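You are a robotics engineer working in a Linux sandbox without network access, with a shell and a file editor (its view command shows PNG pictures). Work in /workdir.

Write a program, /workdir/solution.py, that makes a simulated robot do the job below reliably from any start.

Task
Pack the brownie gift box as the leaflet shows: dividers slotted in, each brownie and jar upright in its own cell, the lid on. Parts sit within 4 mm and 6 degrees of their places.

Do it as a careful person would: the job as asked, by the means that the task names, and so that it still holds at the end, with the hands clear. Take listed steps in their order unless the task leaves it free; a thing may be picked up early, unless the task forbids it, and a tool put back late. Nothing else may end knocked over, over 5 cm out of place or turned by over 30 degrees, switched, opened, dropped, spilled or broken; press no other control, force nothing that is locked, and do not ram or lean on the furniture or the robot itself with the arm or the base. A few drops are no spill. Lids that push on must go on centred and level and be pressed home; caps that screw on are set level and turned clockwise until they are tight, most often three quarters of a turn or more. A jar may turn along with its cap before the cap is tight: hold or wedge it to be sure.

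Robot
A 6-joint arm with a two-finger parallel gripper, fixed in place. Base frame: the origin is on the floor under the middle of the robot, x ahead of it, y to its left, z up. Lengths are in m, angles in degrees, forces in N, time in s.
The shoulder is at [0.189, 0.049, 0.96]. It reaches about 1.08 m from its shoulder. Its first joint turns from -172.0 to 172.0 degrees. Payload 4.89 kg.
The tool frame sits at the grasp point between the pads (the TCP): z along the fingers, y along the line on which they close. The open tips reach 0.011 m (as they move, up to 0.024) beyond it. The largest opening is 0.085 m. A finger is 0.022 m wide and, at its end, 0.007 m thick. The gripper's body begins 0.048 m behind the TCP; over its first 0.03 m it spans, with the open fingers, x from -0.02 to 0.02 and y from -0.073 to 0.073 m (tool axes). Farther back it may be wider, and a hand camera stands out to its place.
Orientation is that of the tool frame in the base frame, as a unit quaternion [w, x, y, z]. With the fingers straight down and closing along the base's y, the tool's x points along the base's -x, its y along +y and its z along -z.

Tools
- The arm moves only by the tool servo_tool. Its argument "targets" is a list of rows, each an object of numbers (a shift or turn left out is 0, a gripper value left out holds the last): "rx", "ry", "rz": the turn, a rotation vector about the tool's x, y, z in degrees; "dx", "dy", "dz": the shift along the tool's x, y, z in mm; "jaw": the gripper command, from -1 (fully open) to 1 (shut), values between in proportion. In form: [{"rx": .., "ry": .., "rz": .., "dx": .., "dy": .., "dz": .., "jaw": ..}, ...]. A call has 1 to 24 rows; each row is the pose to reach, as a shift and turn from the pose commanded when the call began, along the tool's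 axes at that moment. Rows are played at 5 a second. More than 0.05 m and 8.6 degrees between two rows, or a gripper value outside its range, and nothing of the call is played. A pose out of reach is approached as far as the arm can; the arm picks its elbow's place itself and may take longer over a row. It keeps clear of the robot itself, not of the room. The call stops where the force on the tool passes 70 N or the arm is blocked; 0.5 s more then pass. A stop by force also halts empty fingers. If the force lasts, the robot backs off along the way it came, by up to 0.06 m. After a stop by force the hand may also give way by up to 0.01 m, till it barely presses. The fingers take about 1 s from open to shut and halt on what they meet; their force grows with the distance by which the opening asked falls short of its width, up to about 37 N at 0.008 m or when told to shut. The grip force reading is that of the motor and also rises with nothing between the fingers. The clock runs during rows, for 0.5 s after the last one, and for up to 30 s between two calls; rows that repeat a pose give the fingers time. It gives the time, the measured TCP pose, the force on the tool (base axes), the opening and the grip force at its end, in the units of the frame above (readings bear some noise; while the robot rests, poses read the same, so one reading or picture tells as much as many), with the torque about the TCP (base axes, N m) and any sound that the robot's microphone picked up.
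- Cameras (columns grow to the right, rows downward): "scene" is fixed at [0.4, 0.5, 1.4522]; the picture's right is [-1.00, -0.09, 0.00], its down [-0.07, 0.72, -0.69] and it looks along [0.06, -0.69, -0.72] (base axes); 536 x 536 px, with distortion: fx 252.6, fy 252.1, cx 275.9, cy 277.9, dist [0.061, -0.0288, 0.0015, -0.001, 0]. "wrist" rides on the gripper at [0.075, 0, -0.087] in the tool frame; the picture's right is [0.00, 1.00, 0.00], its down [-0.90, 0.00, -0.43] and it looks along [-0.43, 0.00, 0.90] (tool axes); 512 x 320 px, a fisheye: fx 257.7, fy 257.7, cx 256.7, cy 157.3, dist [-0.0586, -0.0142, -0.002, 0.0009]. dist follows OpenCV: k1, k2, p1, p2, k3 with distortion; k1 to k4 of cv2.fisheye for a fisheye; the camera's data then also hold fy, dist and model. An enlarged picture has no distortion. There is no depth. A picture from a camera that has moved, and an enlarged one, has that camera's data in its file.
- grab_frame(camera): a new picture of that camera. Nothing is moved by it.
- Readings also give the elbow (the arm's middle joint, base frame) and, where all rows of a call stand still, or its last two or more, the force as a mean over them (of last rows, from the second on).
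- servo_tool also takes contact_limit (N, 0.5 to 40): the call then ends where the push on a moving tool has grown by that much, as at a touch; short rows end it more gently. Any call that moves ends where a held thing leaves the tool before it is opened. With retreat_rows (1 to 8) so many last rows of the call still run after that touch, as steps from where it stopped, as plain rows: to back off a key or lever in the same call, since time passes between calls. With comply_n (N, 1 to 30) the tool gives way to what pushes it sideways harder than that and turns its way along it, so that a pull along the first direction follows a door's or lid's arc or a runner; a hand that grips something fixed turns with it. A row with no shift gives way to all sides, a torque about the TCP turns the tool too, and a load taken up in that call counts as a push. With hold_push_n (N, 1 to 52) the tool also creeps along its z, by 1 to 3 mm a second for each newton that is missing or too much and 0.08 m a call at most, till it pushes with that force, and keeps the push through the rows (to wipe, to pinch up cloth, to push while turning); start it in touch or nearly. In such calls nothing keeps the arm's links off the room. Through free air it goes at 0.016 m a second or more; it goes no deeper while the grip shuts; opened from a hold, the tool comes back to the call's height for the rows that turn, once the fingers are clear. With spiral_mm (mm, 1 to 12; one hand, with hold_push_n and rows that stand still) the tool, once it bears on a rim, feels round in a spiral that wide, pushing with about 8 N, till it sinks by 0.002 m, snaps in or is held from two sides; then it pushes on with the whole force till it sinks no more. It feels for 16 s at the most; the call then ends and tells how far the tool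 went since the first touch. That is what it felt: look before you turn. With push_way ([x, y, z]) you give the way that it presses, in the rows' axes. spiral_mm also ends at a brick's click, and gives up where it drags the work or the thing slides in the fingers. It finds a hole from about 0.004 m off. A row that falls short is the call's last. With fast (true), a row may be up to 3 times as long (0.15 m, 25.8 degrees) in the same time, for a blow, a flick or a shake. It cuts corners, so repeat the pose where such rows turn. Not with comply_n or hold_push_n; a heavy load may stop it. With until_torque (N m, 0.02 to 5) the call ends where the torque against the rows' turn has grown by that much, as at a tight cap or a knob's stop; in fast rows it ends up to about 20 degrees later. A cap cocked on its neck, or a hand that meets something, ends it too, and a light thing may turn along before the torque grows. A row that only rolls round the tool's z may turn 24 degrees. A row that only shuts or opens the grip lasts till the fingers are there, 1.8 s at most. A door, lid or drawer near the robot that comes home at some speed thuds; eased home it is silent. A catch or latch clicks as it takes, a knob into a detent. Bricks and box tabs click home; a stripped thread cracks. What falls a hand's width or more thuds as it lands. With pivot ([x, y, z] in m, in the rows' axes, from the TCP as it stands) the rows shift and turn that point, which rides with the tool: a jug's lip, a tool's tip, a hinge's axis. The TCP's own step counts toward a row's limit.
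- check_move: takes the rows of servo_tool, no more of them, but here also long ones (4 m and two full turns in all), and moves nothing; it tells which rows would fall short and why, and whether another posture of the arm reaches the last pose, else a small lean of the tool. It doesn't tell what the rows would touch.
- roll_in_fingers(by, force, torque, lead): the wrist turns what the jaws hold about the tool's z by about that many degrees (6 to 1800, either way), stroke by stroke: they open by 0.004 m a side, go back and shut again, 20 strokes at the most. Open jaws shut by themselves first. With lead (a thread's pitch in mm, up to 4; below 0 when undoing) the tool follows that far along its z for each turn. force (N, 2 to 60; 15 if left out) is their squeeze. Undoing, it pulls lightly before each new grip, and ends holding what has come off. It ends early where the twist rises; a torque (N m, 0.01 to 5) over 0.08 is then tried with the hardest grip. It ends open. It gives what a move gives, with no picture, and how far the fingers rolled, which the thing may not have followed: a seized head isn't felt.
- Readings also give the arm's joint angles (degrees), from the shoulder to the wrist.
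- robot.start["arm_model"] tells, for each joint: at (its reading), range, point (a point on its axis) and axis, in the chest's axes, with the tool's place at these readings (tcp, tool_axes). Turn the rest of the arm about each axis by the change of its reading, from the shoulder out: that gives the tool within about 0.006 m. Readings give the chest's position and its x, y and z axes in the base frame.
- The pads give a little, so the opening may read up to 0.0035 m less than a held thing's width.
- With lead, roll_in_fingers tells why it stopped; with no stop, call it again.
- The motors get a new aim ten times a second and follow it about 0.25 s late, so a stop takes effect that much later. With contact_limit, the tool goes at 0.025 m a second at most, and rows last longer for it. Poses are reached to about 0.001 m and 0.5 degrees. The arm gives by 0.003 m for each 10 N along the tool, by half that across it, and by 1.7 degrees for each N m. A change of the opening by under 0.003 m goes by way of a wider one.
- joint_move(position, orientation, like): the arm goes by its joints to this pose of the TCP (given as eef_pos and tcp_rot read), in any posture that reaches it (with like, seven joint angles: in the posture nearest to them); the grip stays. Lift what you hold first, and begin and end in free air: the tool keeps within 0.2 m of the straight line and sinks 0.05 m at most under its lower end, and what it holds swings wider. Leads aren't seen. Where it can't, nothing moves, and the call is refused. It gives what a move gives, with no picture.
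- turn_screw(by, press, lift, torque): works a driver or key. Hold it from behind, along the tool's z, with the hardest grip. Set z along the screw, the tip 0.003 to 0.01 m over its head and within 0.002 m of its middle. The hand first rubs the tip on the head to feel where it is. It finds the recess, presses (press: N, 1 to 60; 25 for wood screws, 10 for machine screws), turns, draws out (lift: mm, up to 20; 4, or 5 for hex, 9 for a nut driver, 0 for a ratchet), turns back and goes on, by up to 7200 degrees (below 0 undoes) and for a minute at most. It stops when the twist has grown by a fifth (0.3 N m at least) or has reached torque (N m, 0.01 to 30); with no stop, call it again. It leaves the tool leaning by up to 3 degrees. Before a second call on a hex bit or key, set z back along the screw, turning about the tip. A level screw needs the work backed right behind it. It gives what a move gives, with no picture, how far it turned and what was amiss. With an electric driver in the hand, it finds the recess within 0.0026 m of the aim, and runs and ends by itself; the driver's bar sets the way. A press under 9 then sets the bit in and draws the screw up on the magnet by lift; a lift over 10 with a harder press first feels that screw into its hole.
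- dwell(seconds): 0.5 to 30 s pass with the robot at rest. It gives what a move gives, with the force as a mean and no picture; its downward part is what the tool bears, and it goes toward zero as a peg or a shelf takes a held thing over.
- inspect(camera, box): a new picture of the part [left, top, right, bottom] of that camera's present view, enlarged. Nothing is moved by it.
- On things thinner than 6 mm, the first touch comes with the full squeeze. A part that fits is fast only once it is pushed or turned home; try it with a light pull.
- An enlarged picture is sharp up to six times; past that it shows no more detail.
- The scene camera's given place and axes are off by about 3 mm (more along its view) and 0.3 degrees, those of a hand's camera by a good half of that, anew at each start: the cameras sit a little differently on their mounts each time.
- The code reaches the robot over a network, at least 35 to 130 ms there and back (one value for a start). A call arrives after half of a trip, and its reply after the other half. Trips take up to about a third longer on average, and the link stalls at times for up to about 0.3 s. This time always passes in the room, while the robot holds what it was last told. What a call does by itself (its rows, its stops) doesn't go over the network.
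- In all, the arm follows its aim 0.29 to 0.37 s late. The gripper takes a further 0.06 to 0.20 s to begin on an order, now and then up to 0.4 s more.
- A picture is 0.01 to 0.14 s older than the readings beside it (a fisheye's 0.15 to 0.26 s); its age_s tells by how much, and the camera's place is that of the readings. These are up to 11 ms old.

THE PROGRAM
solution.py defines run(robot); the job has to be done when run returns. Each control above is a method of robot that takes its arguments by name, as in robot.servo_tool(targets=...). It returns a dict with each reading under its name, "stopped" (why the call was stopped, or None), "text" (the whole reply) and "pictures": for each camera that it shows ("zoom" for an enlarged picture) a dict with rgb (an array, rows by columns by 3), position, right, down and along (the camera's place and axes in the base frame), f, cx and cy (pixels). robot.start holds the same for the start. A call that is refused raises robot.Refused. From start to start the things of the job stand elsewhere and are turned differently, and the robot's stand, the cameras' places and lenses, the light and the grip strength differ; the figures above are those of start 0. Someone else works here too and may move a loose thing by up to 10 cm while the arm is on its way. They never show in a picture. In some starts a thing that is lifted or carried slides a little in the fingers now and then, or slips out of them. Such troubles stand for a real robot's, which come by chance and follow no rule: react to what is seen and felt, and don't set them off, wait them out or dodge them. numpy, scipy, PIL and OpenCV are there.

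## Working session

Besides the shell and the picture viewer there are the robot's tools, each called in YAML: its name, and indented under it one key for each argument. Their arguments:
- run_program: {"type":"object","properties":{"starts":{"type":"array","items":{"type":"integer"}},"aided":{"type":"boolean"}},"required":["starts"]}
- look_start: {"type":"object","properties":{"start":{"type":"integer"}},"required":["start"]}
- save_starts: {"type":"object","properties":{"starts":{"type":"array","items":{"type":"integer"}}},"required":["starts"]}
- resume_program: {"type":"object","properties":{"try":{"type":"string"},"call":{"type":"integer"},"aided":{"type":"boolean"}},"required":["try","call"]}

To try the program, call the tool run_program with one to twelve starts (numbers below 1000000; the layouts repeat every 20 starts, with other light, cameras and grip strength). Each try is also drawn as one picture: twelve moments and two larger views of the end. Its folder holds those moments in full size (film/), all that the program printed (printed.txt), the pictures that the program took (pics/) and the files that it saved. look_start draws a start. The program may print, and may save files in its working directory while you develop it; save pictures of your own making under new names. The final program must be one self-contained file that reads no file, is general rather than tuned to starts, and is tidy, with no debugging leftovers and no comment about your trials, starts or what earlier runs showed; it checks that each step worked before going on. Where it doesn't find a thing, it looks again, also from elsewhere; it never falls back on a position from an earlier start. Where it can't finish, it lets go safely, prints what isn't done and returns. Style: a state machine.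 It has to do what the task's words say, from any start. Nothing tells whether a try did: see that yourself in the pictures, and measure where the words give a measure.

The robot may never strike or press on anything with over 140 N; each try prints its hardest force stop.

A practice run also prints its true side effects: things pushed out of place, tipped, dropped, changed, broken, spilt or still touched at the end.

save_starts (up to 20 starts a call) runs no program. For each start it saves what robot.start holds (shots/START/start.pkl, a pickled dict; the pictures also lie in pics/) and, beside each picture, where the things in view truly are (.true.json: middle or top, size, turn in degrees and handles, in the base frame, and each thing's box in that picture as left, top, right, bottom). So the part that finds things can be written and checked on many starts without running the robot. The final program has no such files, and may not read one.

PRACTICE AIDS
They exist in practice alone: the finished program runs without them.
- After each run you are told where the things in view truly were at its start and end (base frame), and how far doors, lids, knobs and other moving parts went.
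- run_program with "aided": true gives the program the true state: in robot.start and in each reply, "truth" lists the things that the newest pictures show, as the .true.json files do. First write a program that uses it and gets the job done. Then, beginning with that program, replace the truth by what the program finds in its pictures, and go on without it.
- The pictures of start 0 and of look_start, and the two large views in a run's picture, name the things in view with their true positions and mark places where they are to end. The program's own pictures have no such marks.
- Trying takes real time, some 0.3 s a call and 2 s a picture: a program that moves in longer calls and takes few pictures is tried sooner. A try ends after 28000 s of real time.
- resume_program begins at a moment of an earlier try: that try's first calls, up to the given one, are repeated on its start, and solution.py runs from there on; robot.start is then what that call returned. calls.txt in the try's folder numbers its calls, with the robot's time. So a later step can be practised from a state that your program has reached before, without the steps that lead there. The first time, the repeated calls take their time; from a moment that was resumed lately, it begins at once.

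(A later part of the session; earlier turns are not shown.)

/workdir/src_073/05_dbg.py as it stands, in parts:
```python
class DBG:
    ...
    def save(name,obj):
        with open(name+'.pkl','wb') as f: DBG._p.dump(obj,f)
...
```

View /workdir/runs/074_start183/film.png

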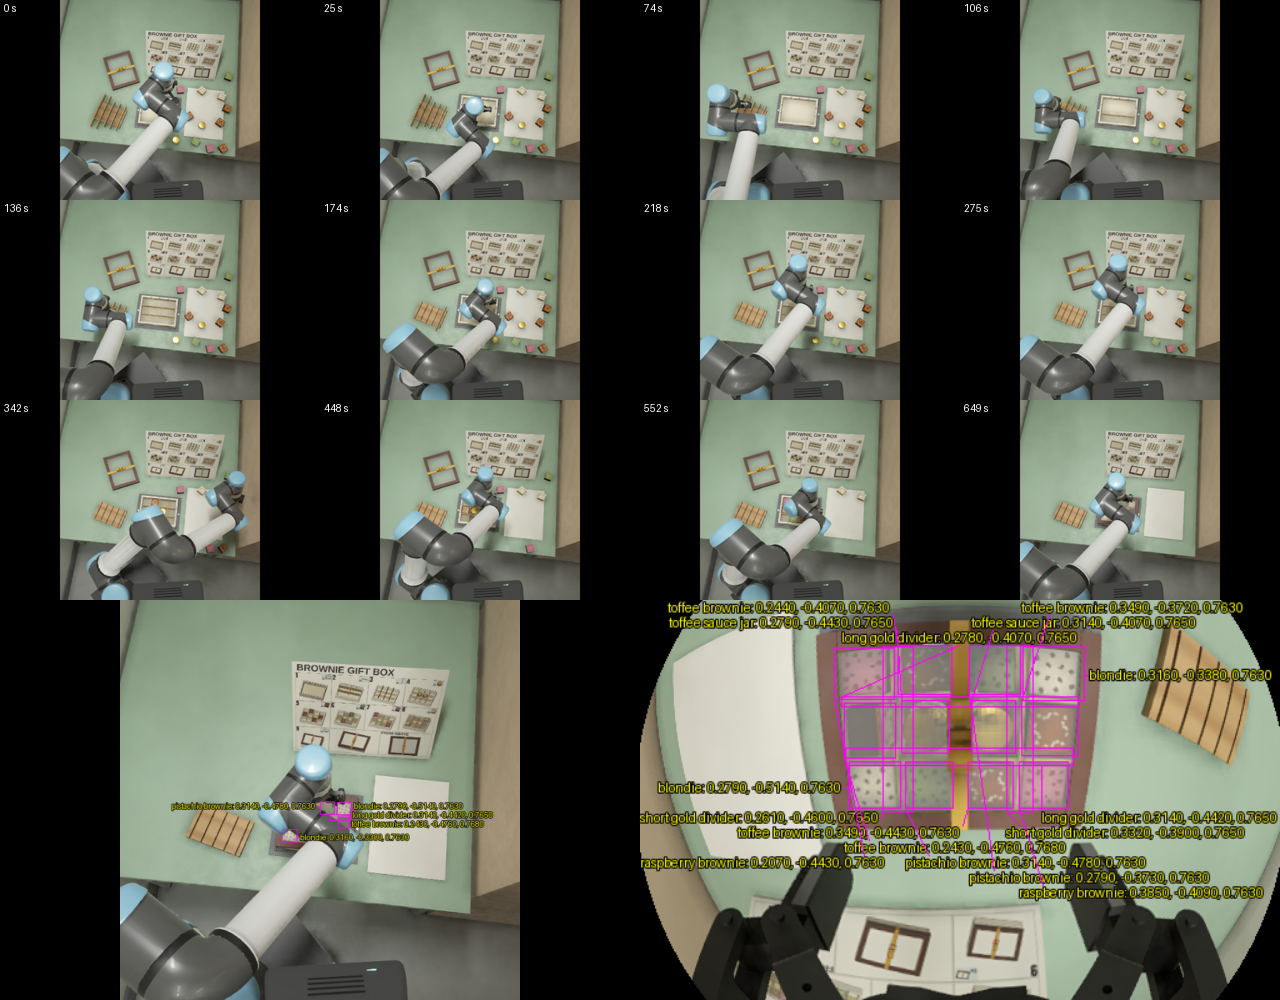

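```bash
cd /workdir && cat src/80_job.py
```

```text
# ---------------------------------------------------------------- the job

MOST_SETBACKS, MOST_STATES = 12, 200  # for one step
RELEASE_GAP, PULL = 10 * MM, 80 * MM
AWKWARD = 7  # the cost of a hold that is far from square
GIVE = 0.3 * MM  # by how much the arm gives for each newton along the tool
NAMES = {"long": "long divider", "short": "short divider", "toffee": "toffee brownie",
         "pistachio": "pistachio brownie", "raspberry": "raspberry brownie"}


def label(part):
    return NAMES.get(part.kind, part.kind)


class Packer(Bench):
    """The state machine. Each state does one thing, checks it and returns the next state.
    A state that fails raises Setback, which leads to the state in `fallback`."""

    def __init__(self, robot):
        super().__init__(robot)
        self.robot, self.steps = robot, packing_order()
        self.views = [View(robot.start["pictures"]["scene"]), self.arm.lens]
        self.fallback, self.setbacks, self.states, self.nudges = self.look_around, 0, 0, 0
        self.part = self.hold = self.seat_turn = self.last_seen = self.overview = None
        self.pressed = False

    def run(self, state):
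        while state:
            self.states += 1
            if self.setbacks >= MOST_SETBACKS or self.states > MOST_STATES:
                state = self.give_up
            DBG.tag = state.__name__; DBG.log(state.__name__, self.steps[0].kind if self.steps else '', f'#{DBG.ncall}'); DBG.snap(self, state.__name__)  # DBG
            try:
                state = state()
            except (Setback, self.robot.Refused) as setback:
                DBG.log('SETBACK', self.arm.reply['time'], state.__name__, self.steps[0].kind if self.steps else '', setback, str(self.arm.reply.get('stopped'))[:30], np.round(apply(inv(self.table), self.arm.tool[:3, 3]) * 1000) if self.box is not None else '')  # DBG
                print(f"Setback in {state.__name__} ({label(self.steps[0])} due): {setback}.")
                self.setbacks += 1
                state = self.fallback

    @property
    def step(self):
        """The part that is due, at its place in the box."""
        return self.steps[0].at(self.box @ self.steps[0].pose)

    def cell_walls(self):
        return box_walls(self.box) + [part.blocks[0].moved(self.box) for part in self.done if isinstance(part, Divider)]

    # ---- getting to know the table

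    def find_box(self):
        chart = Chart(shift(z=TABLE_HEIGHT + RIM_HEIGHT), (-0.3, 1), (-0.9, 0.9), 4 * MM)
        if not any(self.confirm_box(guess) for _, guess in find_box(self.views, chart, np.arange(-90, 90, 3.0), 2)):
            raise Setback("the box is not in view")
        self.views = [self.arm.look()]
        self.white = find_white(self.views[0], self.table)
        self.map_fixtures(self.views, doubt=0.06)
        self.fallback = self.measure_box
        return self.measure_box

    def look_around(self):
        """Takes new pictures from high up, in another direction each time."""
        yaw = (0, -35, 35, -70)[self.setbacks % 4]
        self.box, foot = None, self.arm.kinematics.foot
        self.go(shift(*foot[:2], TABLE_HEIGHT + 0.38) @ turn(z=yaw) @ shift(x=0.42) @ FINGERS_DOWN, FULL_OPENING)
        self.views = [View(self.robot.grab_frame(camera="scene")["pictures"]["scene"]), self.arm.look()]
        return self.find_box

    def measure_box(self):
        """Measures the box from four sides, together with the camera's place on its mount."""
        views = []
        for yaw, slant, bearing in ((0, 3, 15), (90, 18, 18), (-90, 18, 18), (0, 30, 18)):
            self.go(sighting(self.box[:3, 3], 0.22 + 0.01 * self.setbacks, heading(self.box) + yaw, slant, bearing))
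            views.append(self.arm.look(self.rim_corners(6 * MM)))
        fit = fit_box(views, self.box)
        DBG.log('      CAL', round(fit.support('rim'), 2), round(fit.support('slot'), 2), DBG.P(fit.pose), DBG.P(fit.correction))  # DBG
        DBG.save('box', (fit.pose, fit.correction))  # DBG
        if fit.support() < 0.75 - 0.03 * self.setbacks:
            raise Setback("the box could not be measured")
        self.arm.correction = fit.correction
        self.set_box(fit.pose)
        self.fallback = self.survey
        return self.survey

    def survey(self):
        views = [view for spot in SURVEY_SPOTS for view in self.glance(spot, 0.2, 0.38, 10 * self.setbacks)]
        self.map_fixtures(views + self.views, doubt=0.01)
        self.map_rack(views)
        self.map_lid(views)
        self.map_sweets(views)
        self.map_strays(views)
        self.map_bare_table(views)
        DBG.log('      MAP', len(self.room.parts), [part.kind[:4] for part in self.room.parts])  # DBG
        self.fallback, self.setbacks = self.recover, 0
        return self.locate

    # ---- one part after the other

    def candidates(self):
        """The mapped parts that could be the one that is due; a toppled sweet comes last."""
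        step, parts = self.step, self.mapped(self.step.kind)
        if not isinstance(step, Sweet):
            return parts[:1 + any(isinstance(part, Fallen) for part in parts)]
        return parts or [part for part in self.room.parts if isinstance(part, Toppled) and part.round == step.round]

    def locate(self):
        """Hovers over the part that is due and measures it and its neighbours afresh."""
        candidates = self.candidates()
        if not candidates:
            return self.search
        plans = [(*plan, part) for part in candidates if (plan := self.room.plan_grasp(part))]
        cramped = type(candidates[0]) is Sweet and self.setbacks % 3 == 2 and all(plan[0] > AWKWARD for plan in plans)
        if not plans or cramped or isinstance(candidates[0], Fallen) and len(self.room.misses) > 2:
            self.part, self.last_seen = candidates[0], candidates[0].pose
            self.room.parts.remove(self.part)
            if cramped or isinstance(self.part, Fallen):
                return self.pull_out if cramped else self.push_out
            raise Setback("there is no room for the fingers")
        _, hold, part = min(plans, key=lambda plan: (not isinstance(plan[2], Fallen), plan[0]))
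        self.last_seen = part.pose
        if isinstance(part, Fallen):
            self.room.parts.remove(part)
            self.part = self.measure_fallen(part)
        else:
            self.go(part.approach(part.pose @ hold.tool(), HOVER), max(hold.opening, 30 * MM))
            view = self.arm.look(part.bounds(0.05 if isinstance(part, Sweet) else 0.015))
            self.part = self.remeasure(part, [view])
            self.map_sweets([view], sure=[self.part])
        if self.part is None:
            raise Setback("the part is not where it was")
        return self.locate if apart(part.pose, self.part.pose) > 10 * MM else self.grasp

    def scan_box(self):
        """Compares the box with how it looked after the last step, in case the sweet has dropped onto it."""
        self.room.parts = [part for part in self.room.parts if not isinstance(part, Lodged)]
        self.go(self.overview.tool, FULL_OPENING)
        self.part = find_lodged(self.overview, self.arm.look(self.rim_corners(35 * MM)), self.box, self.step.kind)
        if self.part is None:
            return self.search
        self.room.parts.append(self.part)
        return self.grasp

    def search(self):
        """Looks for the part that is due: where it was last seen, then all over the table."""
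        step, looks = self.step, [(spot, 0.19, 0.34) for spot in SURVEY_SPOTS]
        if self.last_seen is not None:
            spot = (inv(self.table) @ self.last_seen)[:2, 3]
            looks = [(spot, 0.16, 0.3)] + sorted(looks, key=lambda look: np.linalg.norm(look[0] - spot))
        views, needed = [], sum(other.kind == step.kind for other in self.steps)
        for look in looks:
            new = self.glance(*look, yaw=(0, 0, 40, -40)[self.setbacks % 4])
            views += new
            if new and isinstance(step, Divider):
                self.map_rack(views)
            elif new and isinstance(step, Lid):
                self.map_lid(new)
            self.map_sweets(new)
            if len(self.mapped(step.kind)) >= needed:
                return self.locate
        if views and isinstance(step, Divider):
            self.map_fallen(views, step.kind)
        if views:
            self.map_strays(views)
        if not self.candidates():
            raise Setback("the part is nowhere to be seen")
        return self.locate

    def grasp(self):
        plan = self.room.plan_grasp(self.part)
        if plan is None:
            raise Setback("there is no room for the fingers")
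        self.hold = hold = plan[1]
        tool = self.part.pose @ hold.tool()
        if isinstance(self.part, (Fallen, Lodged)):
            self.go(self.part.approach(tool, HOVER), hold.opening)
        self.go(self.part.approach(tool, 25 * MM), hold.opening, skip=[self.part])
        self.room.misses.append(tool)
        self.move(tool, contact_limit=6)
        if isinstance(self.part, Fallen):
            self.snug_up()
        self.arm.grip(self.part.squeeze(hold))
        if not self.holding():
            raise Setback("the fingers did not close on the part")
        self.room.parts.remove(self.part)
        self.hold, self.pressed = self.part.closed(hold), False
        self.part = self.part.at(tool @ inv(self.hold.tool()))
        x, _, z = (inv(self.arm.tool) @ tool)[:3, 3]
        self.load = self.part.at(shift(x, 0, z) @ inv(self.hold.tool()))
        self.racked = [slot for slot in self.racked if slot not in self.slots_of(self.part)]
        self.lift(20 * MM, HOVER)
        self.room.misses.pop()
        return self.carry

    def lift(self, *heights):
        self.move(*(shift(z=height) @ self.arm.aim for height in heights), step=25 * MM, rest=0)
        if not self.holding():
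            raise Setback("the part did not come along")

    def snug_up(self):
        """Lowers the open fingers to whatever bears a flat divider, or raises its top as they close."""
        hold = self.hold
        if Fallen.flat(hold):
            deep = hold._replace(bite=(24 + 0.3 * abs(abs(hold.roll) - 90)) * MM)
            self.arm.move(self.part.pose @ deep.tool(), step=2 * MM, contact_limit=3)
        else:
            raised = hold._replace(bite=16 * MM, pivot=Divider.height)
            self.arm.move(self.part.pose @ raised.tool(), step=4 * MM, opening=0.0)

    def holding(self):
        play = min((self.load or self.part).play, self.hold.width / 2)
        return abs(self.arm.opening - self.hold.width) < play and self.arm.reply["finger_force"] > 4

    def seat_tool(self, yaw):
        """The tool's pose with the load in its place, turned by `yaw`."""
        return self.step.pose @ turn(z=yaw) @ inv(self.load.pose)

    def over_seat(self, yaw, height):
        """The tool's pose with the load over its place and its foot this high above the rim."""
        return shift(z=height - self.steps[0].pose[2, 3] + self.load.height) @ self.seat_tool(yaw)

    def release_tool(self, yaw):
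        """The tool's pose for letting go. The fingers do not fit into a cell and stop just above it."""
        tool = self.seat_tool(yaw)
        if not isinstance(self.step, Sweet):
            return tool
        hand = np.vstack([apply(inv(self.box) @ tool, hand_skin(self.hold.width + gap)) for gap in (0, RELEASE_GAP)])
        hand = hand[(np.abs(hand[:, :2]) < BOX_HALF + 5 * MM).all(1)]
        tops = np.where((np.abs(hand[:, :2]) < BOX_INNER - 2 * MM).all(1), Divider.height - BOX_DEPTH, 0)
        return shift(z=max((tops - hand[:, 2]).max() + 1.2 * MM, 0)) @ tool

    def carry(self):
        if isinstance(self.load, Toppled):
            return self.set_aside
        if isinstance(self.load, Fallen):
            return self.lay_on_wall if Fallen.flat(self.hold) else self.level
        now, skin = swing_twist(self.arm.aim @ FINGERS_DOWN)[1], hand_skin(self.hold.opening)

        def merit(yaw):
            tool = self.release_tool(yaw)
            gap = min(self.room.clearance(t, skin, ["box", "jig"]) for t in (tool, self.over_seat(yaw, 25 * MM)))
            swing = abs(wrap(swing_twist(tool @ FINGERS_DOWN)[1] - now))
            return 3 * min(gap, 15 * MM) - (tool @ self.load.pose)[2, 3] - swing / 90 * MM

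        self.seat_turn = max(self.step.turns, key=merit)
        inset = 25 * MM * isinstance(self.load, Divider)  # shows its end against the box's plain floor
        self.go(self.over_seat(self.seat_turn, 25 * MM) @ shift(-inset, inset / 2))
        return self.align

    def align(self):
        """Measures how the part sits between the fingers."""
        part = self.load.at(self.arm.tool @ self.load.pose)
        view = self.arm.look(part.bounds(12 * MM))
        fit = part.fit_held(view)
        DBG.log('      held', round(fit.support(), 2), round(fit.support('end'), 2), DBG.P(inv(part.pose) @ fit.pose))  # DBG
        needed = 0.72 if isinstance(part, Sweet) and not part.round else 0.62  # a brownie has the clearest edges
        if fit.support() < needed or isinstance(part, Divider) and fit.support("end") < 0.5 or not self.holding():
            raise Setback("the part is not seen in the fingers")
        self.load = part.at(inv(view.tool) @ fit.pose)
        if isinstance(part, Divider):
            self.track_box(view, part.blocks)
        return self.set_aside if self.hold.roll else self.insert

    def insert(self):
        """Feels the part into its opening, then presses it home or lowers it as far as it goes."""
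        yaw, press = self.seat_turn, self.step.press
        goal = self.release_tool(yaw)
        self.move(self.over_seat(yaw, 22 * MM), step=15 * MM)
        entered = (self.arm.move(self.over_seat(yaw, 4 * MM), step=5 * MM, contact_limit=5)
                   and self.arm.move(self.over_seat(yaw, -6 * MM), step=2 * MM, contact_limit=5))
        if entered:
            self.arm.move(shift(z=-GIVE * 1.3 * press) @ goal, step=5 * MM, contact_limit=press or 5)
        short = self.arm.tool[2, 3] - goal[2, 3]
        DBG.log('      insert', entered, DBG.P(inv(self.step.pose @ turn(z=self.seat_turn)) @ self.arm.tool @ self.load.pose), round(short * 1000, 1), self.arm.force)  # DBG
        if not entered or short > self.step.slack or not self.holding():
            raise Setback("the part did not go in")
        self.pressed = abs(short) < 2.5 * MM
        return self.confirm if isinstance(self.load, Sweet) else self.release

    def confirm(self):
        """Makes sure that a sweet has not caught on an edge and swung round between the fingers."""
        part = self.load.at(self.arm.tool @ self.load.pose)
        view = self.arm.look(part.bounds(12 * MM))
        fit = Fit([view], part.outline, part.pose, (1.5, 1.5, 1.5, 2, 2, 2), (2, 1.2, 0.8), self.cell_walls())
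        DBG.log('      confirm', round(fit.support(), 2), DBG.P(inv(part.pose) @ fit.pose))  # DBG
        if fit.support() < 0.55:
            raise Setback("the part has turned in the fingers")
< truncated lines 288-300 >
...(self.see_seated(yaws[attempt:], slant) for attempt, slant in enumerate((0, 10, 20))):
            raise Setback("the part is not in its place")
        error = inv(self.step.pose) @ self.part.pose
        if isinstance(self.part, Sweet):
            if self.nudges < 4 and abs(heading(error)) > 3.5:
                return self.square
            if self.nudges < 6 and np.linalg.norm(error[:3, 3]) > 2.8 * MM:
                return self.centre
        elif not self.pressed or error[2, 3] > 3 * MM and self.nudges < 2:
            return self.tamp
        if np.linalg.norm(error[:3, 3]) > 4 * MM or abs(heading(error)) > 6:
            raise Setback("the part sits askew")
        self.done.append(self.steps.pop(0))
        self.setbacks = self.states = self.nudges = 0
        self.last_seen, self.overview, self.room.misses = None, None, []
        if not self.steps:
            return self.finish
        return self.record_box if isinstance(self.step, Sweet) else self.locate

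    def record_box(self):
        """Takes a picture of the whole box, against which a dropped sweet will show."""
        self.overview = self.look_at(self.rim_corners(35 * MM), 0.29, [heading(self.box)], (5, 15, 25))
        return self.locate

    def see_seated(self, yaws, slant):
        """Measures the box and the part that is due in it; tells whether that part is there."""
        if isinstance(self.step, Sweet):
            view = self.look_at(self.step.bounds(8 * MM), 0.22, yaws, (slant, slant + 10))
            self.track_box(self.arm.look(self.rim_corners(8 * MM)))
            fit = self.step.fit_seated(view, self.cell_walls())
            seated = sweet_kind([view], fit.pose, self.step.round, self.white, ()) == self.step.kind
        else:
            view = self.look_at(self.rim_corners(8 * MM), 0.25, yaws, (slant + 14, 30))
            if isinstance(self.step, Divider):
                self.track_box(view)
            fit = self.step.fit_seated(view, ())
            seated = isinstance(self.step, Lid) or golden([view], self.step.at(fit.pose).top(), self.white) > 0.5
        step = self.step  # DBG
        DBG.seat(f'{self.arm.reply["time"]:.0f}', step.kind[:4], f'{fit.support("top", "seam"):.1f}', *np.round((inv(step.pose) @ fit.pose)[:2, 3] * 1000, 1), round(heading(inv(step.pose) @ fit.pose)), '' if seated else 'UNNAMED')  # DBG
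        self.part = self.step.at(fit.pose)
        return seated and fit.support("top", "seam") > 0.5

    def facing(self):
        """The number of quarter turns of the part that line it up with the hand, as a turn."""
        yaw = swing_twist(self.arm.aim @ FINGERS_DOWN)[1] - heading(self.step.pose)
        return turn(z=90 * round(yaw / 90))

    def point_at(self, spot):
        """Brings the shut fingers to just above a spot; returns the pose at which they touch it."""
        touch = spot @ shift(z=tip_reach(0)) @ FINGERS_DOWN
        self.nudges += 1
        self.go(shift(z=25 * MM) @ touch, 0.0)
        return touch

    def tamp(self):
        """Presses a divider or the lid home with the finger tips and checks its height by touch."""
        step = self.step
        touch = self.point_at(step.pose @ self.facing() @ shift(z=Lid.bow[2] * isinstance(step, Lid)))
        self.arm.move(shift(z=-GIVE * 1.3 * step.press) @ touch, step=5 * MM, contact_limit=step.press)
        proud = self.arm.tool[2, 3] - touch[2, 3]
        DBG.say('TAMP', round(proud * 1000, 1), end='; ')  # DBG
        self.move(shift(z=40 * MM) @ self.arm.aim, step=20 * MM, rest=0)
        self.pressed = abs(proud) < 3 * MM
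        if not self.pressed:
            self.room.parts.insert(0, step.at(shift(z=proud) @ step.pose))
            raise Setback("the part does not go home")
        return self.check

    def centre(self):
        """Draws a sweet to the middle of its cell."""
        return self.drag(np.eye(4), np.eye(4))

    def square(self):
        """Draws a turned brownie by its trailing side into a corner of its cell, whose walls square it."""
        side = np.sign(heading(inv(self.step.pose) @ self.part.pose))
        return self.drag(shift(-3 * MM, 11 * MM * side), shift(6 * MM, 4 * MM * side))

    def drag(self, spot, goal):
        """Moves a sweet to `goal` in its cell with a light touch of the shut fingers on a spot of its top."""
        now, wanted = self.part.pose @ self.facing(), self.step.pose @ self.facing() @ goal
        self.arm.move(shift(z=1.5 * MM) @ self.point_at(now @ spot), step=6 * MM, contact_limit=3)
        self.arm.follow([self.arm.aim] * 6, hold_push_n=4)
        self.arm.move(wanted @ inv(now) @ self.arm.aim, step=MM, hold_push_n=4)
        self.move(shift(z=40 * MM) @ self.arm.aim, step=20 * MM, rest=0)
        return self.check

    # ---- setbacks and the end

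    def recover(self):
        if self.load and self.holding():
            if isinstance(self.load, Sweet) and self.setbacks % 2 == 0:
                return self.set_aside
            return self.put_back if self.setbacks == 5 else self.lift_out
        dropped, self.load = self.load, None
        if self.arm.opening < FULL_OPENING - 5 * MM and self.hold:
            self.arm.grip(max(self.hold.opening, self.arm.opening))
        if dropped:
            self.last_seen = self.arm.tool
        self.rise()
        if self.last_seen is None:
            return self.locate
        if isinstance(self.step, Sweet):
            sunk = not dropped and isinstance(self.part, Lodged) and apart(self.part.pose, self.step.pose) < 25 * MM
            if sunk or self.overview and apart(self.last_seen, self.box) < 0.3:
                return self.check if sunk else self.scan_box
        elif dropped and apart(self.last_seen, self.step.pose) < 0.08:
            return self.check
        return self.search

    def rise(self):
        self.arm.move(shift(z=max(self.room.hub[2, 3] - 0.03 - self.arm.aim[2, 3], 0)) @ self.arm.aim, step=20 * MM)

    def lift_out(self):
        self.rise()
        return self.level if type(self.load) is Divider else self.carry

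    def level(self):
        """Stands a divider on the box's near wall and takes a new grip, in case it has slid."""
        wall = self.box @ shift(-(BOX_HALF[0] + BOX_INNER[0]) / 2, 0, Divider.height) @ turn(z=90)
        now = swing_twist(self.arm.aim @ FINGERS_DOWN)[1]
        self.hold = self.hold._replace(bite=18 * MM)
        upright = inv(self.hold.tool())
        tool = min((wall @ turn(z=yaw) @ inv(upright) for yaw in self.load.turns),
                   key=lambda tool: abs(wrap(swing_twist(tool @ FINGERS_DOWN)[1] - now)))
        self.go(shift(z=30 * MM) @ tool)
        self.arm.move(tool, step=4 * MM, contact_limit=15)  # firmly enough to turn it level between the pads
        self.arm.grip(self.hold.width + 3.5 * MM)
        self.move(tool, step=4 * MM, contact_limit=8)
        self.arm.grip(0)
        self.load = Divider(self.load.kind, shift(z=self.arm.tool[2, 3] - tool[2, 3]) @ upright)
        self.lift(25 * MM)
        return self.carry

    def push_out(self):
        """Pushes a dropped divider that the fingers get no hold of into the open, by one of its ends."""
        part, blocks = self.part, self.room.blocks(skip=["table"])
        points, pushes = part.blocks[0].skin(0.01), []
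        least = [min(block.distance(points).min(), 10 * MM) - 3 * MM for block in blocks]
        for (aside, dip), end, depth, yaw in itertools.product(
                ((0, 4), (0, 0), (0.7, 4), (-0.7, 4)), (1, -1), (17, 5, 30), (90, -90, 0, 180)):
            step = apply(turn(z=heading(part.pose)), (-end * 10 * MM, 0, 0))
            spot = apply(part.pose, (end * part.half[0], 0, -depth * MM)) - 1.7 * step + aside * np.cross(UP, step)
            tool = shift(*spot + (tip_reach(0) - dip * MM) * UP) @ turn(z=heading(part.pose) + yaw) @ FINGERS_DOWN
            free = (self.room.clearance(shift(*way) @ tool, hand_skin(0), ["table"]) > 0.5 * MM
                    and np.greater([block.distance(points + way).min() for block in blocks], least).all()
                    and apply(inv(self.table), points.mean(0) + way)[0] > TABLE_SPAN[0][0] + 0.04
                    for way in np.outer(range(11), step))
            if all(travel(tool, miss) > 3 * MM for miss in self.room.misses):
                pushes.append((sum(itertools.takewhile(bool, free)) - 1, tool, step))
        DBG.log('      push', *[push[0] for push in pushes])  # DBG
        for count, tool, step in sorted(pushes, key=lambda push: -push[0]):
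            if count > 3 and self.room.reachable(tool):
                break
        else:
            raise Setback("there is no room for the fingers")
        self.go(shift(z=HOVER) @ tool, 0.0)
        if not self.arm.move(tool, step=5 * MM, contact_limit=3):
            self.arm.move(shift(z=MM) @ self.arm.aim)
        self.arm.move(shift(*count * step) @ self.arm.aim, step=5 * MM, contact_limit=6)
        pushed = (self.arm.tool - tool)[:3, 3] * (1, 1, 0) - 0.8 * step
        self.rise()
        self.room.misses = self.room.misses + [tool] if np.linalg.norm(pushed) < 15 * MM else []
        self.setbacks += 1
        self.measure_fallen(part.at(shift(*pushed) @ part.pose))
        return self.locate

    def plan_pull(self):
        """A pose that sets a finger tip on the sweet's top, and a shift from there into the open."""
        top, skin, blocks = self.part.pose[:3, 3], hand_skin(0), self.room.blocks(skip=["table"])
        ways = [apply(turn(z=heading(self.table) + yaw), (-PULL, 0, 0)) for yaw in range(-90, 91, 15)]
        ways = [way for way in ways if apply(inv(self.table), top + way)[0] > TABLE_SPAN[0][0] + 0.04] or ways[:1]
        ways.sort(key=lambda way: -sum(min(block.distance(top + share * way) for block in blocks)
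                                       for share in (0.3, 0.6, 1)))
        tools, pulls = [], []
        for slant, yaw, spin in itertools.product(range(20, 61, 5), range(-40, 41, 5), range(0, 360, 10)):
            tool = turn(z=heading(self.table) + yaw) @ turn(y=180 - slant) @ turn(z=spin)
            tips = apply(tool, skin[skin[:, 2] > tip_reach(0) - MM])
            tools.append(shift(*top - tips[tips[:, 2] < tips[:, 2].min() + MM].mean(0)) @ tool)
        tools.sort(key=lambda tool: -self.room.clearance(tool, skin))
        for tool, way in itertools.product(tools[:200], ways[:3]):
            tool = shift(*-4 * MM * unit(way)) @ tool  # behind the middle, lest the sweet tip over
            offsets = (15 * MM * UP, *(share * way - 5 * MM * UP for share in (0, 0.5, 1)))
            pulls.append((min(self.room.clearance(shift(*offset) @ tool, skin) for offset in offsets), tool, way))
        for gap, tool, way in sorted(pulls, key=lambda pull: -pull[0]):
            if gap > 0 and self.room.reachable(shift(*way) @ tool, tool):
                DBG.log('      pull', round(gap * 1000, 1), round(lean(tool)), DBG.P(tool), way); self.dbg_gap = gap  # DBG
                return tool, way
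        raise Setback("there is no room for the fingers")

    def pull_out(self):
        """Draws a sweet out of a spot that is too tight for a hold, with the shut fingers pressing on its top."""
        tool, way = self.plan_pull()
        outside = shift(*way + 15 * MM * UP) @ tool
        self.go(outside, 0.0)
        touched = (self.arm.move(shift(z=15 * MM) @ tool, step=15 * MM, contact_limit=8)
                   and not self.arm.move(shift(z=-9 * MM) @ tool, step=3 * MM, contact_limit=3))
        if touched:
            self.arm.move(shift(z=-1.8 * MM) @ self.arm.aim)
            self.arm.move(shift(*way) @ self.arm.aim, step=4 * MM, contact_limit=15)
            self.last_seen = shift(*way) @ self.last_seen
        self.arm.move(shift(z=15 * MM) @ self.arm.aim, outside, step=15 * MM)
        self.rise()
        self.setbacks += 1
        return self.search

    def lay_on_wall(self):
        """Lays a flat divider on a wall of the box with its top edge standing out, for a finger to get under."""
        face = UP * np.sign((self.arm.tool @ self.load.pose)[2, 1])
        for slide, (out, along) in itertools.product((0, 15 * MM, -15 * MM), SIDES[::-1]):
            edge = out * (*BOX_HALF + 13 * MM, 0) + along * slide + UP * self.load.half[1]
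            part = self.load.at(self.box @ pose(np.column_stack([np.cross(face, out), face, out]), edge))
            tool, plan = part.pose @ inv(self.load.pose), self.room.plan_grasp(part)
            if plan and not Fallen.flat(plan[1]) and self.room.reachable(shift(z=HOVER) @ tool, tool) \
                    and self.room.clearance(tool, self.skin(self.hold.opening), ["box"]) > 5 * MM:
                self.part = part
                return self.put_back
        raise Setback("there is no room to turn the divider up")

    def set_aside(self):
        """Sets a sweet down in the open, as near to upright as the hold allows, to be taken anew."""
        tip = 90 * np.sign(self.hold.tilt) * np.ceil((abs(self.hold.tilt) - 55) / 90)
        attitudes = [turn(z=heading(self.table) + yaw) @ turn(y=tip) @ turn(z=-self.hold.yaw)
                     for yaw in (90, -90, 45, -45, 135, -135, 0, 180)]
        tools = [self.load.resting(spot, attitude) @ inv(self.load.pose)
                 for spot in self.free_spots()[:40:4] for attitude in attitudes]
        tool = self.room.roomiest(tools, hand_skin(self.hold.opening), ["table"])
        self.part = (Toppled if tip else Sweet)(self.load.kind, tool @ self.load.pose)
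        return self.put_back

    def put_back(self):
        """Sets the part down at its place on the table."""
        tool = self.part.pose @ inv(self.load.pose)
        self.rise()
        self.go(shift(z=HOVER) @ tool)
        self.arm.move(shift(z=-3 * MM) @ tool, step=5 * MM, contact_limit=3)
        if self.arm.tool[2, 3] > tool[2, 3] + 14 * MM and self.setbacks < MOST_SETBACKS:
            self.bare = self.bare[np.linalg.norm(self.bare - self.part.pose[:3, 3], axis=1) > 0.08]
            raise Setback("something is in the way")
        self.arm.grip(self.hold.opening)
        self.load, self.last_seen = None, self.part.pose
        self.rise()
        if type(self.part) is Sweet and self.setbacks:  # it may not have been upright in the fingers
            return self.search
        self.room.parts.insert(0, self.part)
        return self.locate

    def give_up(self):
        try:
            if self.load and self.holding():
                self.put_back()
            self.load = None
            self.arm.grip(max(self.arm.opening, self.hold.opening if self.hold else 0))
            self.rise()
        except (Setback, self.robot.Refused):
            print("The hand could not be brought clear.")
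        print("Not done:", ", ".join(map(label, self.steps)))

    def finish(self):
        print("The box is packed and its lid is on.")


def run(robot):
    DBG.save('start', robot.start); robot = DBG.Count(robot)  # DBG
    packer = Packer(robot)
    packer.run(packer.find_box)
```

```bash
cd /workdir && sed -n 225,345p runs/074_start183/calls.txt | cut -c1-200; python3 - <<'E'
from PIL import Image, ImageDraw
import glob
fs=sorted(glob.glob('runs/074_start183/pics/*_zoom.png'))
sel=[f for f in fs if 270<=int(f.split('/')[-1][:3])<=492]
W,H=320,240
sh=Image.new('RGB',(W*6,H*((len(sel)+5)//6)))
for i,f in enumerate(sel):
    im=Image.open(f).convert('RGB'); im.thumbnail((W,H)); ImageDraw.Draw(im).text((3,3),f.split('/')[-1],fill=(255,0,0)); sh.paste(im,((i%6)*W,(i//6)*H))
sh.save('v/s183.png')
sh=Image.new('RGB',(480*4,330*3))
for i,s in enumerate(range(180,190)):
    im=Image.open(f'runs/074_start{s}/film.png').convert('RGB').crop((780,600,1140,850)).resize((480,330)); ImageDraw.Draw(im).text((3,3),str(s),fill=(255,0,0)); sh.paste(im,((i%4)*480,(i//4)*330))
sh.save('v/end074.png')
E
```

```text
225 275.3 s check_move
226 275.4 s check_move
227 275.4 s check_move
228 275.5 s check_move
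229 275.5 s check_move
230 275.6 s check_move
231 275.6 s check_move
232 275.7 s check_move
233 275.7 s check_move
234 275.8 s check_move
235 275.9 s check_move
236 275.9 s check_move
237 276.0 s check_move
238 276.0 s check_move
239 276.1 s check_move
240 276.1 s check_move
241 276.2 s check_move
242 276.3 s check_move
243 279.6 s servo_tool
244 279.6 s inspect
245 280.1 s check_move
246 280.2 s check_move
247 281.4 s servo_tool
248 283.5 s servo_tool
249 285.7 s servo_tool
250 287.4 s servo_tool
251 287.5 s check_move
252 290.7 s servo_tool
253 290.8 s inspect
254 292.4 s servo_tool
255 294.7 s servo_tool
256 297.3 s servo_tool
257 299.6 s servo_tool
258 299.6 s inspect
259 301.3 s servo_tool
260 302.1 s servo_tool
261 302.2 s check_move
262 302.2 s check_move
263 304.1 s servo_tool
264 304.1 s inspect
265 304.2 s inspect
266 304.4 s check_move
267 304.5 s check_move
268 306.5 s servo_tool
269 306.6 s inspect
270 306.6 s check_move
271 306.7 s check_move
272 306.8 s check_move
273 306.8 s check_move
274 306.9 s check_move
275 306.9 s check_move
276 307.0 s check_move
277 307.0 s check_move
278 307.1 s check_move
279 307.1 s check_move
280 307.2 s check_move
281 307.2 s check_move
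282 307.3 s check_move
283 307.4 s check_move
284 307.4 s check_move
285 307.5 s check_move
286 307.5 s check_move
287 307.6 s check_move
288 307.6 s check_move
289 307.6 s check_move
290 307.7 s check_move
291 307.8 s check_move
292 310.5 s servo_tool
293 310.5 s inspect
294 311.0 s check_move
295 311.1 s check_move
296 312.3 s servo_tool
297 314.4 s servo_tool
298 316.6 s servo_tool
299 318.3 s servo_tool
300 318.3 s check_move
301 321.0 s servo_tool
302 321.0 s inspect
303 322.8 s servo_tool
304 325.0 s servo_tool
305 327.6 s servo_tool
306 329.7 s servo_tool
307 329.7 s inspect
308 331.2 s servo_tool
309 332.0 s servo_tool
310 332.1 s check_move
311 332.1 s check_move
312 334.0 s servo_tool
313 334.1 s inspect
314 334.1 s inspect
315 334.3 s check_move
316 334.4 s check_move
317 336.4 s servo_tool
318 336.5 s inspect
319 336.5 s check_move
320 336.6 s check_move
321 336.6 s check_move
322 336.7 s check_move
323 336.7 s check_move
324 336.8 s check_move
325 336.8 s check_move
326 336.9 s check_move
327 336.9 s check_move
328 337.0 s check_move
329 337.0 s check_move
330 337.1 s check_move
331 337.1 s check_move
332 337.2 s check_move
333 337.2 s check_move
334 337.3 s check_move
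335 337.4 s check_move
336 337.4 s check_move
337 337.5 s check_move
338 337.6 s check_move
339 337.6 s check_move
340 342.1 s servo_tool
341 342.1 s inspect
342 342.8 s check_move
343 342.8 s check_move
344 342.9 s check_move
345 343.0 s check_move
```

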